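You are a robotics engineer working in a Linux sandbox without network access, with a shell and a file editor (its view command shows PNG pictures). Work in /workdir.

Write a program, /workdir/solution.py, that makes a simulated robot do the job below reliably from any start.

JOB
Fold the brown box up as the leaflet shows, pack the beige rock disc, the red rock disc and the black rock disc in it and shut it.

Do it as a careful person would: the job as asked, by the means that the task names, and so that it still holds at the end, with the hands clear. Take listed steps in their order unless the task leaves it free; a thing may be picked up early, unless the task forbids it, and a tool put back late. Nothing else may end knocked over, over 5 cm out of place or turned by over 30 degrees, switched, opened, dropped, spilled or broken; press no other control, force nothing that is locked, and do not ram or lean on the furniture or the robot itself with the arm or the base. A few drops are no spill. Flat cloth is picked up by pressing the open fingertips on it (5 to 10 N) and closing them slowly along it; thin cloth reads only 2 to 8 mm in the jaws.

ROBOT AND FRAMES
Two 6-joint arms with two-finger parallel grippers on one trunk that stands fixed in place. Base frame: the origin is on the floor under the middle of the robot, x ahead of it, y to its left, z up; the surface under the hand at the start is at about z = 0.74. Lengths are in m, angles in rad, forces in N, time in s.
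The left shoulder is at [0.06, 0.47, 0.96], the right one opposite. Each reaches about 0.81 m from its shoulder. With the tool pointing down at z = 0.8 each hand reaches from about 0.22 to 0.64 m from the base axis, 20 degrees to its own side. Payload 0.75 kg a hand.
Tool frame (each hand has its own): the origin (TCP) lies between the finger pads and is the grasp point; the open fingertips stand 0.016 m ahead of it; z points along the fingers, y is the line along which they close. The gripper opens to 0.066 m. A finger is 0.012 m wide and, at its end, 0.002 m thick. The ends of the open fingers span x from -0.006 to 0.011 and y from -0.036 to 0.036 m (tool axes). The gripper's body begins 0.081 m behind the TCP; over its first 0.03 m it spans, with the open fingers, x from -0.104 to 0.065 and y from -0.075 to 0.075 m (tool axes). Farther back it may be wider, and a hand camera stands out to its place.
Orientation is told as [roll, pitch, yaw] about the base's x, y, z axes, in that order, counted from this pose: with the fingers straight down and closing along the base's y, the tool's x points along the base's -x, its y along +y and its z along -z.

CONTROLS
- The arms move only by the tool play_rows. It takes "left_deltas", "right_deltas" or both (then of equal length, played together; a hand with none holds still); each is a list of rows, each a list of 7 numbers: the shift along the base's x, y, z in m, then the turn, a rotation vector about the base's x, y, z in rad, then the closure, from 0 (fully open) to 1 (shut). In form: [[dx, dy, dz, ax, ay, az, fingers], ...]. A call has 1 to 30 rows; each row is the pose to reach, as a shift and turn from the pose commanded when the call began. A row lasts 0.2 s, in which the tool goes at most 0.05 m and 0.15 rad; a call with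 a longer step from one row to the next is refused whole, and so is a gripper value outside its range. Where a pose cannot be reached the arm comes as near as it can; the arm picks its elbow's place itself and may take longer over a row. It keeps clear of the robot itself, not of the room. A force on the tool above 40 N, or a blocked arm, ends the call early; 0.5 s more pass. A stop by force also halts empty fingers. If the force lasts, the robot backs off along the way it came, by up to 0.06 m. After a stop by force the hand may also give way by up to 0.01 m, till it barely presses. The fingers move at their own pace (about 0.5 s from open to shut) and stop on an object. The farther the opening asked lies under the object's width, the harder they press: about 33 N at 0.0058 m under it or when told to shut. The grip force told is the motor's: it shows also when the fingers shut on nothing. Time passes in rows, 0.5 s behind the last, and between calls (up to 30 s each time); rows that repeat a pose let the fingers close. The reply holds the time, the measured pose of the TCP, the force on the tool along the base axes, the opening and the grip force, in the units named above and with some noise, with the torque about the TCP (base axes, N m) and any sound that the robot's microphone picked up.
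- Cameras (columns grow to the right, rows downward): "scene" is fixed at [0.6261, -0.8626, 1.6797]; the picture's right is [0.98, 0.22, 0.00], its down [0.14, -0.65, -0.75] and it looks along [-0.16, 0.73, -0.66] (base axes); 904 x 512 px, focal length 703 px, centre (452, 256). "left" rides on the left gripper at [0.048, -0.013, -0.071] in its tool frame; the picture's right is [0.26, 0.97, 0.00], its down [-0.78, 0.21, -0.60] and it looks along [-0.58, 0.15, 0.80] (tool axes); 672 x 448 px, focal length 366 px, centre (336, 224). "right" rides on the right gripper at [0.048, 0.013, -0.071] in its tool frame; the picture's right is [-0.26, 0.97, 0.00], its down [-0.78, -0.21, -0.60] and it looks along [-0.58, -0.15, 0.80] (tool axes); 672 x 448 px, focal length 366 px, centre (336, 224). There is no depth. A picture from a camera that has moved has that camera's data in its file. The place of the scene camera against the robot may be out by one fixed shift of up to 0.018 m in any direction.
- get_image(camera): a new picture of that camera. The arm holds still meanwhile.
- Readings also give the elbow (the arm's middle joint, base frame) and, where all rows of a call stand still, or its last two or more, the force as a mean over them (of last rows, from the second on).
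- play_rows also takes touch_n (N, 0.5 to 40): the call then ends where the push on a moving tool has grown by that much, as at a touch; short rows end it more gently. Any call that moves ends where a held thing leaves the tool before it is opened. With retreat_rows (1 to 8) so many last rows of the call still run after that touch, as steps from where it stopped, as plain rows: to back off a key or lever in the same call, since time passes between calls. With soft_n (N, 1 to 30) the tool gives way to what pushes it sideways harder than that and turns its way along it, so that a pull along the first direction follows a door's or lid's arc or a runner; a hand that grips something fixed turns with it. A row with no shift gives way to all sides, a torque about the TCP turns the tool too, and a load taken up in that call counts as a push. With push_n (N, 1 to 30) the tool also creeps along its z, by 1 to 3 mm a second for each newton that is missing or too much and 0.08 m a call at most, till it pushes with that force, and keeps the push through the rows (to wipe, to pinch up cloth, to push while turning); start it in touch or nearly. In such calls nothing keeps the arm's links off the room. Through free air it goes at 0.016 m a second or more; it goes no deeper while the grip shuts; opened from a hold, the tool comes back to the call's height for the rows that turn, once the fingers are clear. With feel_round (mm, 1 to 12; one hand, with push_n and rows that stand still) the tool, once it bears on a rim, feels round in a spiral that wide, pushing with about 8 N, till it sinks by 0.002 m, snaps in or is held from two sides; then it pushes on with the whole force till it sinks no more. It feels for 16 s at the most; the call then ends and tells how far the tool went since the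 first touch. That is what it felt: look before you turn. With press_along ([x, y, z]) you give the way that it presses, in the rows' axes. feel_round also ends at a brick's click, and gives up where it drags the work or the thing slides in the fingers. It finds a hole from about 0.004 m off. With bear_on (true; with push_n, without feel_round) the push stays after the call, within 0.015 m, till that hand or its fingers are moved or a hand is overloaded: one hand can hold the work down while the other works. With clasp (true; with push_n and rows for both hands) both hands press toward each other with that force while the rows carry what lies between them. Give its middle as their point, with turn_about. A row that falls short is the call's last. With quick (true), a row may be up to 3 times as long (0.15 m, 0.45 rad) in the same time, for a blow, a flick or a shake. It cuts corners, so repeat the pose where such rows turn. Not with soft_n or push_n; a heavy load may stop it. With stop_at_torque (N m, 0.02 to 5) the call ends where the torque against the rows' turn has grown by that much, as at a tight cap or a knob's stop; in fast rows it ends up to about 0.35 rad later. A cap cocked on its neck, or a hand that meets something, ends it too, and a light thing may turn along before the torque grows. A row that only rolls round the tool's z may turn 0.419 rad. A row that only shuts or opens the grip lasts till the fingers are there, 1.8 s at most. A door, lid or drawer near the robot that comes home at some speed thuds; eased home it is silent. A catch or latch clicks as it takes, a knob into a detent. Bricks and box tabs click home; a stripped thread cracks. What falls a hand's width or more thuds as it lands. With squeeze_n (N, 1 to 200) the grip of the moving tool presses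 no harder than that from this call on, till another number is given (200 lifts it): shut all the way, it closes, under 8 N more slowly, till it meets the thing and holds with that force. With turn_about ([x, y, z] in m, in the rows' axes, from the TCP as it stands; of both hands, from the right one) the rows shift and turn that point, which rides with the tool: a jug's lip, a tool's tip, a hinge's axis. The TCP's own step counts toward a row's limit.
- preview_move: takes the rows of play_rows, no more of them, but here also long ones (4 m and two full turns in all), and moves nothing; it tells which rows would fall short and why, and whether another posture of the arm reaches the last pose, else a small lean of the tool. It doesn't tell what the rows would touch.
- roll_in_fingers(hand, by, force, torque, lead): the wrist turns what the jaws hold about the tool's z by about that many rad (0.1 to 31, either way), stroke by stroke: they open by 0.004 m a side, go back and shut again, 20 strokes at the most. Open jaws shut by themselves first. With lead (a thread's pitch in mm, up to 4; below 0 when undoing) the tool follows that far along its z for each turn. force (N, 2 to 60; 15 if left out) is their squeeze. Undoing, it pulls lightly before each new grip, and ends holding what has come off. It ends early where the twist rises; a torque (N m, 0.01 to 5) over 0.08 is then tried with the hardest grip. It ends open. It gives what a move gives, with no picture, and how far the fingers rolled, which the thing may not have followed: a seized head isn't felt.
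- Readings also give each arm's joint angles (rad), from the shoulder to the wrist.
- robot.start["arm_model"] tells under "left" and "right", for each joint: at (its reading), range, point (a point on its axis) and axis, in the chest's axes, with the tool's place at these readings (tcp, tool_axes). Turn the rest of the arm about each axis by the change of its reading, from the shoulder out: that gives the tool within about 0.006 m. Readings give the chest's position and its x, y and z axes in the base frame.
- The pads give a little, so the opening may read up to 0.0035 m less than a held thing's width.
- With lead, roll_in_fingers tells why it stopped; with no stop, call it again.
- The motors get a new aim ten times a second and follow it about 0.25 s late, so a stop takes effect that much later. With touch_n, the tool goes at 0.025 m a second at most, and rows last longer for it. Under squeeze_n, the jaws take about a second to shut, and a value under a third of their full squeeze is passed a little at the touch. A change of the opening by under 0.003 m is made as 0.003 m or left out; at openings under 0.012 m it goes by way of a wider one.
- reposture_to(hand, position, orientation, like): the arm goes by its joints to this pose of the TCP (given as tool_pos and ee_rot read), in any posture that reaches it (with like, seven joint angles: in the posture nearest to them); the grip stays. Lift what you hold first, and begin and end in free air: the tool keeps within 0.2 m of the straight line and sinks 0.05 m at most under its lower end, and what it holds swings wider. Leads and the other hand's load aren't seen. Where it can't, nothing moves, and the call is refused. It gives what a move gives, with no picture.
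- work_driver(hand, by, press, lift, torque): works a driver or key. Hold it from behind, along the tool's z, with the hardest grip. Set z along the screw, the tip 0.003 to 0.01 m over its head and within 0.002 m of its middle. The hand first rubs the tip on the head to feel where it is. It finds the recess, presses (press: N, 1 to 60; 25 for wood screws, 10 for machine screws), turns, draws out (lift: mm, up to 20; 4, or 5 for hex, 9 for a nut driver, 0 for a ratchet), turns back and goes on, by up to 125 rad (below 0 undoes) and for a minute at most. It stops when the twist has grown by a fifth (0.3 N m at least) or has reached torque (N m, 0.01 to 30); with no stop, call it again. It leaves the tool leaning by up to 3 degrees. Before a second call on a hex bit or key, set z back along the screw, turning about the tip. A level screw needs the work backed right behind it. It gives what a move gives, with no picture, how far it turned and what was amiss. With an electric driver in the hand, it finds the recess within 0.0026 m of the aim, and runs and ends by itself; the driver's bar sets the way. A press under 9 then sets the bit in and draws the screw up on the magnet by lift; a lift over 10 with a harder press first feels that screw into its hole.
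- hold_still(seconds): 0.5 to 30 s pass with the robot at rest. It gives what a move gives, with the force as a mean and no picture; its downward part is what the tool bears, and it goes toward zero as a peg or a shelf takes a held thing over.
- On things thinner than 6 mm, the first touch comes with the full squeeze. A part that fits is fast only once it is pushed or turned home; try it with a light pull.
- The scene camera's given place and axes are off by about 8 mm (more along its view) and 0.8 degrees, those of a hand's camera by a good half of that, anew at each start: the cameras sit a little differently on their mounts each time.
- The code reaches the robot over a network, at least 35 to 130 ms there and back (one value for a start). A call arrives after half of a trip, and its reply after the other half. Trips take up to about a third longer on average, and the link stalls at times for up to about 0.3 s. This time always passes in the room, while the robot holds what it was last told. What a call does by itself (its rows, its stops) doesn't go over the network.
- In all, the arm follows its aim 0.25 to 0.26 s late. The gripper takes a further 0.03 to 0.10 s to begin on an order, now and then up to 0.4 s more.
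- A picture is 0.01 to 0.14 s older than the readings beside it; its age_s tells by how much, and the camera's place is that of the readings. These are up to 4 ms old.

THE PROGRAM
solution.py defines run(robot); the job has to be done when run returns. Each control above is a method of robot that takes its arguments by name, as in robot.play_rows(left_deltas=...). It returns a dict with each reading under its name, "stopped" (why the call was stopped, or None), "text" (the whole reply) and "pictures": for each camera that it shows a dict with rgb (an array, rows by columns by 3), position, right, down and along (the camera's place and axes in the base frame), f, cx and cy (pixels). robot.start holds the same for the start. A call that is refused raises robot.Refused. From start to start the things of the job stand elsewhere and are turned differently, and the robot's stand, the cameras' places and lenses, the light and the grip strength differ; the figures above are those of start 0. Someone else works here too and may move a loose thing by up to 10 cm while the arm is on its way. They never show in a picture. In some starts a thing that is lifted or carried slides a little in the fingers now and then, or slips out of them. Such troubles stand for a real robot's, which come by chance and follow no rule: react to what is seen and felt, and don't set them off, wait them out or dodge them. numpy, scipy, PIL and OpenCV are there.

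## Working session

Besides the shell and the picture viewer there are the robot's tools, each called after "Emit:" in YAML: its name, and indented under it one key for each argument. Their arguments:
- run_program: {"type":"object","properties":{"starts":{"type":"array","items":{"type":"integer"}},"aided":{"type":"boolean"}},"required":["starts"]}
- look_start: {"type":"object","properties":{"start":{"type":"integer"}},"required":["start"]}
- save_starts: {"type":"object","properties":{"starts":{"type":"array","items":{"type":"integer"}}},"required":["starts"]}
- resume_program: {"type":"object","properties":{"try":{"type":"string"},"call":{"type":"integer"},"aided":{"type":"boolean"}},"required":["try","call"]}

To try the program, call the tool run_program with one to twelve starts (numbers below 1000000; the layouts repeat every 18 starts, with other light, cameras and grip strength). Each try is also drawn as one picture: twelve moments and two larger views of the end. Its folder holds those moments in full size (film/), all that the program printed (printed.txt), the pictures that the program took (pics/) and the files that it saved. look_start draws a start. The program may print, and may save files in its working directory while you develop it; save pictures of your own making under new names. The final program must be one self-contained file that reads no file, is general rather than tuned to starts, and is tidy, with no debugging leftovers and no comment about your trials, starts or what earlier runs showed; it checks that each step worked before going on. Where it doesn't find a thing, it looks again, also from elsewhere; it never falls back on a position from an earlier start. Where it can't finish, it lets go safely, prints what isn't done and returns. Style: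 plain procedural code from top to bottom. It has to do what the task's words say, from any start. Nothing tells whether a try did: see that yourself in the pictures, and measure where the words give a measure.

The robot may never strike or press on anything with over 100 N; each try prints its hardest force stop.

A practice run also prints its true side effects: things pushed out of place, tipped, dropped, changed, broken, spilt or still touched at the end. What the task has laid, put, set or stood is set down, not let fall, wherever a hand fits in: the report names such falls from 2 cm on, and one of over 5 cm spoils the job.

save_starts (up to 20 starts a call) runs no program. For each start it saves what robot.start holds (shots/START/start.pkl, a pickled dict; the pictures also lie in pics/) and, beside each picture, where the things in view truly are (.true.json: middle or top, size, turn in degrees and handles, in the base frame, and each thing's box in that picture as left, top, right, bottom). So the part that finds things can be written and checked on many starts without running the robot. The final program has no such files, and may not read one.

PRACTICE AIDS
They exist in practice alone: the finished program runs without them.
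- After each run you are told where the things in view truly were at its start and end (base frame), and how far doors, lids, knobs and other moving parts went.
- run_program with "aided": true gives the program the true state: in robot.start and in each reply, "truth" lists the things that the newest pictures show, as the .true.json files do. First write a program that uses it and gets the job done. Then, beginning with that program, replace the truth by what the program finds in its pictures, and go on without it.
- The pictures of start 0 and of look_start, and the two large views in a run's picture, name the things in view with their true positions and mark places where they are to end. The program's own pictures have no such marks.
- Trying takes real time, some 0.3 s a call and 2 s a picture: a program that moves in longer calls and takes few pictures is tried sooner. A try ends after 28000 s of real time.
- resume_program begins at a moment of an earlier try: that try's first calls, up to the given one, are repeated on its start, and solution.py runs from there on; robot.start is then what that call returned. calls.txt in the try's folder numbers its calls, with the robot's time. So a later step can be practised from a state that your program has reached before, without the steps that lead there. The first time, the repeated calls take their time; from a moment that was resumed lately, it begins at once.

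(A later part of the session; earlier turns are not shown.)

```bash
cd /workdir; ls; ls runs | tail -5; cat solution.py; wc -l dev/*.py
```

```text
dev
last.sh
pics
runs
shots
solution.py
start0
v
070_start17
071_start17
072_start17
073_start17
074_start17
import sys; sys.path.insert(0,'/workdir/dev')
from ops import *
def job():
    angles(); b0=S['box'].copy(); sl,sr=sign('left'),sign('right')
    L=lambda *k:lid_pose(sl,-0.015,*k); Rr=lambda y,z:rim_pose(sr,0.04,y,z,34)
    def say(tag):
        rep('left',tag,cam='scene'); print('     right',(tipB('right')*1e3).round(1),((S['box']-b0)*[1e3,1e3,57.3]).round(1)); S['box']=b0.copy()
    drive({'left':[L(*k) for k in blend([(90,32,-20,22),(90,43,-22,20),(90,56,-25,22)],3)]}); say('56')
    drive({'right':[S['aim']['right']]*2+[Rr(-60,53),Rr(-70,54),Rr(-72,54)]})
    drive({'left':[Step(L(*k),None,-UP*3) for k in blend([(90,56,-25,22),(90,73,-25,25),(90,73,-25,25)],3)]}); say('73')
    for y in (-58,-52,-46):
        drive({'right':[Rr(y+3,54),Rr(y,54),Rr(y,54)],'left':[Step(L(90,74,-25,25),None,dirB([0,-2,-4]))]}); say('push %d'%y)
    drive({'left':[Step(L(*k),None,dirB([0,-2,-4])) for k in blend([(90,74,-25,25),(90,81,-25,25),(90,81,-25,25)],3)]}); say('81')
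    drive({'right':[Rr(-55,52),Rr(-65,53),Rr(-80,60),Rr(-100,85)]}); say('off')
    drive({'left':[Step(L(*k),None,-UP*4) for k in blend([(90,81,-25,25),(90,90,-25,25),(90,90,-25,25)],3)]}); say('90')
    drive({'left':[Step(L(90,90,-25,25),None,-UP*12)]*4}); say('pressed')
    h='left'; p,R=S['aim'][h]; drive({h:[Step((p,R))]*2+between((p,R),(p+UP*0.08,R),0.012)}); print(angles()); call('hold_still',seconds=10); print(angles())
def run(robot):
    start(robot,'/workdir/runs/072_start17/half.pkl'); guarded(job)
  116 dev/boxm.py
   25 dev/dry.py
   33 dev/kin.py
  275 dev/lib.py
  335 dev/ops.py
   17 dev/rect.py
   14 dev/t1.py
   26 dev/t2.py
   19 dev/t20.py
   22 dev/t21.py
   34 dev/t3.py
   25 dev/t30.py
   14 dev/t31.py
   10 dev/t32.py
   23 dev/t4.py
   10 dev/t40.py
   14 dev/t41.py
   31 dev/t5.py
   12 dev/t50.py
   18 dev/t51.py
   10 dev/t52.py
   15 dev/t53.py
    5 dev/t6.py
   24 dev/t7.py
   22 dev/t8.py
    7 dev/t9.py
 1156 total
```

```bash
cd /workdir; cat dev/lib.py
```

```text
import pickle, os, re
from boxm import *
from scipy.optimize import least_squares
np.set_printoptions(precision=4,suppress=True,linewidth=200)
HANDS=('left','right'); SIDE={'left':1,'right':-1}
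TIP=np.array([0.003,0,0.016]); OPEN=0.066
FRIC=np.array([2,13.5,5.5,2.5,2.5,2])*1e-3
GIVE=np.array([0,3,1.8,12,6,70])*1e-3
def sag(h,q):
    p,R,P,A=fk(ARM[h],q); t=np.zeros(6)
    for j,m,c in [(1,0.79,P[1]*0.3+P[2]*0.7),(2,0.32,P[2]*.45+P[3]*.55),(3,0.41,P[3]*.5+P[4]*.5),(4,0.115,P[4]+R[:,2]*0.047),(5,0.6,P[4]+R[:,2]*0.11-R[:,0]*0.01)]:
        t[:j+1]+=(np.cross(c-P[:j+1],[0,0,-9.81*m])*A[:j+1]).sum(1)
    return t*GIVE
S=dict(); LOG=[]
def Rx(a): return rodr([1,0,0],a)
def Ry(a): return rodr([0,1,0],a)
def Rz(a): return rodr([0,0,1],a)
def wrap(a): return (a+np.pi)%(2*np.pi)-np.pi
def aik(h,p,R,near=None):
    s=SIDE[h]; w=p-0.1998*R[:,2]-[0.06,0.47*s,0.96]; L1,L2,b=0.30586,0.2999,np.arctan2(0.0596,0.3)
    az=np.arctan2(w[1],w[0]); r=np.hypot(w[0],w[1]); d=np.linalg.norm(w); dd=np.clip(d,0.05,L1+L2-1e-4)
    q2=np.pi/2-np.arctan2(w[2],r)-np.arccos((L1**2+dd**2-L2**2)/(2*L1*dd))-b
    q3=np.pi-np.arccos((L1**2+L2**2-dd**2)/(2*L1*L2))+b
    M=(Rz(az)@Ry(q2+q3-np.pi/2)).T@R@ARM[h]['R'].T
    q5=np.arccos(np.clip(M[0,0],-1,1)); a4=np.arctan2(M[1,0],-M[2,0]); a6=np.arctan2(M[0,1],M[0,2])
    q=np.array([-s*az,q2,q3,-s*a4,q5,-s*a6]); alt=np.r_[q[:3],wrap(q[3]+np.pi),-q5,wrap(q[5]+np.pi)]
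    if near is not None and np.abs(alt-near).sum()<np.abs(q-near).sum(): q=alt
    rg=ARM[h]['rng']
    return q,min((q-rg[:,0]).min(),(rg[:,1]-q).min(),(L1+L2-d)*10)
def start(robot,state=None):
    S.update(robot=robot,r=robot.start,n=0)
    if state and os.path.exists(state): S.update(pickle.load(open(state,'rb')))
    else:
        S.update(cal={h:np.zeros(12) for h in HANDS},scene=np.zeros(6),ang={},box=None,grip={h:0. for h in HANDS},
          cmd={h:(np.array(robot.start[h+'_tool_pos']),R0.copy()) for h in HANDS},bias={h:np.zeros(6) for h in HANDS},last=robot.start)
        S['aim']={h:tool(h) for h in HANDS}; S['dir']={h:np.zeros(6) for h in HANDS}
        S['cmd']={h:(fk(ARM[h],joints(h)-sag(h,joints(h)))[0],R0.copy()) for h in HANDS}
def save(name):
    S['last']={k:v for k,v in S['last'].items() if k!='pictures'}
    pickle.dump({k:v for k,v in S.items() if k not in('robot','r')},open(name+'.pkl','wb')); print('SAVED',name,'t',S['last']['t'],'calls',S['n'])
def joints(h,r=None):
    r=r or S['last']; return np.array(r[h+'_joint angles'])[J6]
def tool(h,q=None,cal=None):
    cal=S['cal'][h] if cal is None else cal
    return fk(ARM[h],(joints(h) if q is None else q)+cal[:6])[:2]
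def call(name,**kw):
    r=getattr(S['robot'],name)(**kw); S['n']+=1
    if 't' in r and 'left_tool_pos' in r: S['last']=r
    return r
def picture(c):
    r=call('get_image',camera=c); pic=r['pictures'][c]; pic['name']=c; pic['truth']=r.get('truth')
    if c!='scene':
        pic['q']=joints(c); p,R,_,_=fk(ARM[c],pic['q']); c0=camof(pic); pic['mount']=(R.T@(c0[0]-p),R.T@c0[1])
    return pic
def camera(pic,cal=None):
    c=pic['name']
    if c=='scene':
        x=S['scene'] if cal is None else cal; c0=camof(pic); return c0[0]+x[:3],expm(x[3:])@c0[1]
    x=S['cal'][c] if cal is None else cal; p,R=tool(c,pic['q'],x)
    return p+R@(pic['mount'][0]+x[6:9]),R@expm(x[9:12])@pic['mount'][1]
# ---- motion
def between(a,b,step,turn=0.09):
    d=b[0]-a[0]; w=logm(b[1]@a[1].T); n=int(max(1,np.ceil(np.linalg.norm(d)/step),np.ceil(np.linalg.norm(w)/turn)))
    return [(a[0]+d*k/n,expm(w*k/n)@a[1]) for k in range(1,n+1)]
def play(paths,grips=None,ff=1.0,**kw):
    """paths: hand -> list of true TCP poses, one for each row"""
    n=max(len(p) for p in paths.values()); plan={}
    for h,path in paths.items():
        path=list(path)+[path[-1]]*(n-len(path)); q0=aik(h,*S['aim'][h],joints(h))[0]; out=[]
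        g=(grips or {}).get(h,S['grip'][h]); g=[g]*n if np.isscalar(g) else list(g)+[g[-1]]*(n-len(g))
        for T,gk in zip(path,g):
            q,room=aik(h,*T,q0)
            if room<0: print('!! out of reach',h,T[0],q,room)
            S['dir'][h]=np.clip(S['dir'][h]+(q-q0)/0.003,-1,1); q0=q
            out.append((fk(ARM[h],q-S['cal'][h][:6]-sag(h,q)+S['bias'][h]+ff*FRIC*S['dir'][h])[:2],gk,T))
        plan[h]=out
    for i in range(0,n,30):
        rows={}
        for h,out in plan.items():
            p0,Ra=S['cmd'][h]; rows[h+'_deltas']=[[*map(float,C[0]-p0),*map(float,logm(C[1]@Ra.T)),float(g)] for C,g,_ in out[i:i+30]]
        r=call('play_rows',**rows,**kw)
        for h,out in plan.items(): S['cmd'][h],S['grip'][h],S['aim'][h]=out[:i+30][-1]
        if not r['stopped']:
            for h in HANDS: LOG.append((h,aik(h,*S['cmd'][h],joints(h))[0],joints(h),np.r_[r[h+'_ft_force'],r[h+'_torque']],S['dir'][h].copy(),S.get('tag',''),np.array(r[h+'_tool_pos'])))
        extra=[l for l in r['text'].split('\n') if not l.startswith(('t:','left_','right_','chest','left joints','right joints','stops so far','stopped in'))]
        if r['stopped'] or extra: print('  >>',r['stopped'],extra)
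        if r['stopped']:
            for h in plan: S['cmd'][h]=fk(ARM[h],joints(h))[:2]; S['aim'][h]=tool(h)
            break
    return r
def go(h,T,grip=None,step=0.035,**kw):
    path=between(S['aim'][h],T,step)
    return play({h:path+[T]*1},None if grip is None else {h:grip},**kw)
def err(h):
    p,R=tool(h); return p-S['aim'][h][0]
def qerr(h): return aik(h,*S['aim'][h],joints(h))[0]-S['cal'][h][:6]-joints(h)
def learn(h,gain=0.5):
    S['bias'][h]=S['bias'][h]+gain*np.clip(qerr(h),-0.02,0.02)
def settle(h,tol=0.0012,n=3):
    for k in range(n):
        if np.linalg.norm(err(h))<tol: break
        e=qerr(h); d=S['dir'][h]; new=np.where(abs(e)>0.002,np.sign(e),d)
        S['bias'][h]=S['bias'][h]+0.7*np.where(new*d>0,e,0.5*e); S['dir'][h]=new
        play({h:[S['aim'][h]]*2})
    return err(h)
# ---- box frame
def B(p):
    b=S['box']; return Rz(b[2])@np.asarray(p,float)+[b[0],b[1],0.74]
def toB(p):
    b=S['box']; return Rz(-b[2])@(p-[b[0],b[1],0.74])
def dirB(v): return Rz(S['box'][2])@np.asarray(v,float)
def axes(z,y):
    z=unit(z); y=unit(np.asarray(y,float)-z*np.dot(y,z)); return np.c_[np.cross(y,z),y,z]
def lean(az,tilt):
    a,t=np.radians([az,tilt]); return np.array([np.cos(a)*np.sin(t),np.sin(a)*np.sin(t),-np.cos(t)])
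def hdir(az): a=np.radians(az); return np.array([np.cos(a),np.sin(a),0])
def at(p,R,y=0):
    """pose with the fingertip (at tool y) on the box point p; R in box axes"""
    Rw=Rz(S['box'][2])@R; return B(p)-Rw@(TIP+[0,y,0]),Rw
def tipB(h,y=0):
    p,R=tool(h); return toB(p+R@(TIP+[0,y,0]))
def true_state(pic,show=True):
    out={}
    for t in pic['truth'] or []:
        if 'now' in t: out[t['name'][10:]]=t['now']
        if t['name']=='brown box': out['box']=t['centre']+[t['yaw'],t['tilt']]
    if show: print('   truth',{k:v for k,v in out.items() if k=='box' or abs(v)>0.5})
    return out
# ---- calibration
def calibrate(pics):
    F=frames(S['box'],{}); obs=[]; b0=np.array(S['box'])
    for pic in pics:
        cam,O,res,H=pnp(pic,coarse(pic,camera(pic),F),F)
        if H is None or len(O)<60 or np.median(abs(res))>0.5: print('bad view',pic['name'],len(O)); continue
        C=np.linalg.inv(H)*1.0+np.diag([0.0004**2]*3+[0.0015**2]*3)
        obs.append((pic,cam,np.linalg.cholesky(np.linalg.inv(C)).T))
    sig=np.r_[[0.03,0.015,0.02,0.05,0.03,0.04,.004,.004,.004,.007,.007,.002]*2,[.02]*3,[.015]*3,1,1,1]
    def res(x):
        Q=Rz(x[32]); o=np.r_[b0[:2],0]; out=[]
        for pic,cam,W in obs:
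            c=camera(pic,{'left':x[:12],'right':x[12:24],'scene':x[24:30]}[pic['name']])
            out.append(W@np.r_[Q.T@(c[0]-o-[x[30],x[31],0])+o-cam[0],logm(Q.T@c[1]@cam[1].T)])
        return np.r_[np.concatenate(out),x/sig]
    x=least_squares(res,np.zeros(33),loss='soft_l1',f_scale=2,x_scale=sig).x
    S['cal']={'left':x[:12],'right':x[12:24]}; S['scene']=x[24:30]; S['box']=b0+x[30:]
    print('calibrated',len(obs),'rms',np.sqrt(np.mean(res(x)[:-33]**2)),'box',S['box'][:2],np.degrees(S['box'][2]))
    for h in HANDS: S['aim'][h]=fk(ARM[h],aik(h,*S['aim'][h],joints(h))[0]+S['cal'][h][:6])[:2]; print(h,np.degrees(x[:6] if h=='left' else x[12:18]))
PARK={'left':np.array([0.33,0.36,1.05]),'right':np.array([0.35,-0.36,1.05])}
def path_ok(h,a,b,q):
    for T in between(a,b,0.03):
        q,room=aik(h,*T,q)
        if room<0.08 or q[4]<0.25: return None
    return q
def survey(nv=8):
    play({h:between(S['aim'][h],(PARK[h],R0),0.035) for h in HANDS})
    pics=[picture('scene')]; b=true_state(pics[0])['box']; S['box']=np.array([b[0],b[1],np.radians(b[3])])
    rng=np.random.default_rng(1); c=B([0,0,0]); Y=dirB([0,1,0])
    for h in HANDS:
        n=0; s=SIDE[h]; cam=np.array([0.048,-0.013*s,-0.071]); look=unit(unit([-0.577,0.153*s,0.802])-0.2*np.array([-.776,.205*s,-.596]))
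        while n<nv:
            R=Rz(rng.uniform(-1.2,1.2)+(0.2 if s>0 else 0.9))@rpy([rng.uniform(-.6,.6),rng.uniform(-.4,.7),0])
            p=c+Y*rng.uniform(0,0.1)-R@look*rng.uniform(0.2,0.32)-R@cam
            if p[2]<0.82 or p[0]<0.25 or (p-R[:,2]*0.12)[0]<0.28 or (p-c)@Y>0.15 or (p-R[:,2]*0.15-c)@Y>0.15: continue
            if path_ok(h,S['aim'][h],(p,R),joints(h)) is None: continue
            go(h,(p,R)); e0=err(h); pics.append(picture(h)); n+=1
            print(h,'err',e0*1e3,S['bias'][h]*1e3); learn(h,0.35)
        go(h,(PARK[h],R0))
    calibrate(pics)
def truebox(pic):
    """box pose from truth pivots (finer than the rounded yaw)"""
    T={t['name']:t for t in pic['truth']}; A=[];Bv=[]
    for n,p in (('brown box',(0,0)),('brown box right side',(.0965,0)),('brown box left side',(-.0965,0)),('brown box front wall',(0,-.0615)),('brown box back wall',(0,.0615))):
        if n in T: A.append(p); Bv.append(T[n].get('pivot',T[n]['centre'])[:2])
    A=np.array(A);Bv=np.array(Bv); a=A-A.mean(0); b=Bv-Bv.mean(0)
    y=np.arctan2((a[:,0]*b[:,1]-a[:,1]*b[:,0]).sum(),(a*b).sum()) if len(A)>2 else np.radians(T['brown box']['yaw'])
    return np.r_[Bv.mean(0)-Rz(y)[:2,:2]@A.mean(0),y]
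def show(h,tag='',cam='scene',y=0,upd=False):
    st=''
    if cam:
        pic=picture(cam); st=true_state(pic,False); st={k:v for k,v in st.items() if k=='box' or abs(v)>0.5}
        if upd: S['box']=truebox(pic)+S.get('boxoff',0)
    print(S['n'],tag,h[0],'tip',np.round(tipB(h,y)*1e3,1),'err',np.round(Rz(-S['box'][2])@err(h)*1e3,1),'F',np.round(Rz(-S['box'][2])@S['last'][h+'_ft_force'],1),st)
    return st
# ---- motion, second version: rows carry a grip and a force
STIFF=np.array([57,265,227,50,55,25.])
TH=0.0026
def Step(T,grip=None,F=None,y=0): return dict(T=T,grip=grip,F=F,y=y)

class Trouble(Exception): pass
def _hull():
    pts=[(sx*(0.008+0.022*k),sy*(0.021+0.029*k),0.095*k) for k in np.linspace(0,1,9) for sx in (1,-1) for sy in (1,-1)]
    pts+=[(sx*0.018,y,d) for d in (0.092,0.116) for sx in (1,-1) for y in (-0.072,-0.036,0,0.036,0.072)]
    pts+=[(-0.103,y,d) for y in (-0.024,0.024) for d in (0.124,0.15)]+[(0.054,y,d) for y in (-0.02,0.02) for d in (0.094,0.12)]
    P=np.array(pts); return np.c_[P[:,:2],0.016-P[:,2]]
HULL=_hull()
BALLS=np.array([(0,s*.033,0.003,0.004) for s in (1,-1)]+[(0,s*.036,.03,.013) for s in (1,-1)]+[(x,s*.04,.062,.015) for s in (1,-1) for x in (-.013,.013)]
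  +[(x,y,.11,.018) for x in (-.012,.012) for y in (-.06,-.02,.02,.06)]+[(-.085,0,.135,.036),(-.05,0,.15,.025),(.05,0,.10,.022),(0,0,.15,.036),(0,0,.18,.04),(0,0,.216,.045)])
def balls(h,T):
    q=aik(h,*T)[0]; P=fk(ARM[h],q)[2]; k=np.array([[.25],[.5],[.75],[1]])
    return np.vstack([T[0]+np.c_[BALLS[:,:2],0.016-BALLS[:,2]]@T[1].T,P[4]+(P[2]-P[4])*k]),np.r_[BALLS[:,3],[0.04]*4]
def gap(TL,TR):
    (a,ra),(b,rb)=balls('left',TL),balls('right',TR)
    return (np.linalg.norm(a[:,None]-b,axis=2)-ra[:,None]-rb).min()
OTHER={'left':'right','right':'left'}
def room(h,T): return min(rooms(h,T))
def rooms(h,T):
    """smallest reserve of a pose, 1 = enough"""
    q,lim=aik(h,*T); P=T[0]+HULL@T[1].T; dz=np.maximum(np.maximum(0.780-P[:,2],P[:,2]-0.837),0)
    plate=(P[:,0]+5*dz-0.1766).min()
    return (lim/0.06,(q[4]-0.12)/0.15,(plate-0.002)/0.012,(2.7-abs(q[3]))/0.3,gap(*[T,S['aim'][OTHER[h]]][::SIDE[h]])/0.025)
def drive(paths,**kw):
    n=max(len(p) for p in paths.values()); plan={h:[] for h in paths}; prev={h:S['cmd'][h] for h in paths}
    S.setdefault('spring',{}); S.setdefault('lost',set()); g=dict(S['grip']); qn={h:aik(h,*S['aim'][h])[0] for h in paths}
    for k in range(n):
        C={}
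        for h,path in paths.items():
            s=path[min(k,len(path)-1)]; s=s if isinstance(s,dict) else Step(s)
            q,lim=aik(h,*s['T'])
            if lim<0 or abs(q-qn[h]).max()>1.2: raise Trouble('out of reach %s %s %s %s'%(h,s['T'][0],q,qn[h]))
            qs=q.copy()
            if s['F'] is not None:
                p,R,P,A=fk(ARM[h],q); qs+=jac(p+R@(TIP+[0,s['y'],0]),P,A)[:3].T@s['F']/STIFF
            S['dir'][h]=np.clip(S['dir'][h]+(qs-S['spring'].get(h,qn[h]))/0.003,-1,1); S['spring'][h]=qs; qn[h]=q
            C[h]=fk(ARM[h],qs-S['cal'][h][:6]-sag(h,q)+S['bias'][h]+FRIC*S['dir'][h])[:2]
            if s['grip'] is not None: g[h]=s['grip']
            S['aim'][h]=s['T']
        m=max(len(between(prev[h],C[h],0.048,0.145)) for h in paths)
        for h in paths:
            d=C[h][0]-prev[h][0]; w=logm(C[h][1]@prev[h][1].T)
            plan[h]+=[((prev[h][0]+d*i/m,expm(w*i/m)@prev[h][1]),g[h]) for i in range(1,m+1)]; prev[h]=C[h]
    n=len(next(iter(plan.values()))); i=0
    while i<n:
        rows={}
        for h,out in plan.items():
            p0,Ra=S['cmd'][h]; rows[h+'_deltas']=[[*map(float,C[0]-p0),*map(float,logm(C[1]@Ra.T)),float(np.clip(gk,0,1))] for C,gk in out[i:i+30]]
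        r=call('play_rows',**rows,**kw)
        for h,out in plan.items():
            S['cmd'][h],S['grip'][h]=out[i:i+30][-1]
            if not r['stopped']: LOG.append((h,aik(h,*S['cmd'][h],joints(h))[0],joints(h),np.r_[r[h+'_ft_force'],r[h+'_torque']],S['dir'][h].copy()))
        extra=[l for l in r['text'].split('\n') if not l.startswith(('t:','left_','right_','chest','left joints','right joints','stops so far','stopped in'))]
        if r['stopped'] or extra: print('  >>',r['stopped'],extra)
        if r['stopped']:
            for h in plan: S['cmd'][h]=fk(ARM[h],joints(h)-sag(h,joints(h)))[:2]; S['lost'].add(h)
            if 'left the tool' in r['stopped']:
                i=min(i+int(re.search(r'row (\d+)',r['stopped']).group(1)),n-1); m=max(len(between(S['cmd'][h],plan[h][i][0],0.04,0.12)) for h in plan)
                for h,out in plan.items():
                    a=S['cmd'][h]; C,gk=out[i]; d=C[0]-a[0]; w=logm(C[1]@a[1].T)
                    plan[h]=[((a[0]+d*k/m,expm(w*k/m)@a[1]),gk) for k in range(1,m+1)]+out[i+1:]
                n=len(plan[h]); i=0; continue
            for h in plan: S['aim'][h]=tool(h); S['spring'].pop(h)
        if r['stopped'] or 'out of reach' in r['text'] or min(joints(h)[4] for h in plan)<0: raise Trouble('stopped')
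        i+=30
    return r
def move(h,T,grip=None,step=0.035,F=None,y=0,**kw):
    return drive({h:[Step(t,grip,F,y) for t in between(S['aim'][h],T,step)+[T]]},**kw)
def route(h,T,high):
    a=S['aim'][h]; up=lambda T:(np.r_[T[0][:2],max(T[0][2],0.74+high)],T[1]); A,Z=up(a),up(T)
    qa,qz=aik(h,*A)[0],aik(h,*Z)[0]; n=int(max(np.linalg.norm(Z[0]-A[0])/0.04,abs(qz-qa).max()/0.14))+1; mid=[]
    for k in np.linspace(0,1,n+1)[1:-1]:
        p,R=fk(ARM[h],qa+(qz-qa)*k)[:2]; mid.append((np.r_[p[:2],max(p[2],A[0][2]+(Z[0][2]-A[0][2])*k)],R))
    return between(a,A,0.03)+mid+[Z]+between(Z,T,0.025)+[T]
def travel(h,T,grip=None,high=0.09):
    path=route(h,T,high); return drive({h:[Step(t,grip if k>2 else None) for k,t in enumerate(path)]},squeeze_n=200)
def trim(h,tol=0.0012,n=3):
    for k in range(n):
        if np.linalg.norm(err(h))<tol: break
        e=np.clip(qerr(h),-0.02,0.02); d=S['dir'][h]; new=np.where(abs(e)>0.002,np.sign(e),d)
        S['bias'][h]=S['bias'][h]+0.7*np.where(new*d>0,e,0.5*e); S['dir'][h]=new
        drive({h:[S['aim'][h]]*2})
    return err(h)
def sync(h):
    p,R=S['cmd'][h]; call('reposture_to',hand=h,position=list(map(float,p)),orientation=list(map(float,Rot.from_matrix(R@R0.T).as_euler('xyz'))))
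def width(h): return S['last'][h+'_grip_width']
def tilt_of(h):
    y=tool(h)[1][:,1]; return np.degrees(np.arcsin(y[2]))
```

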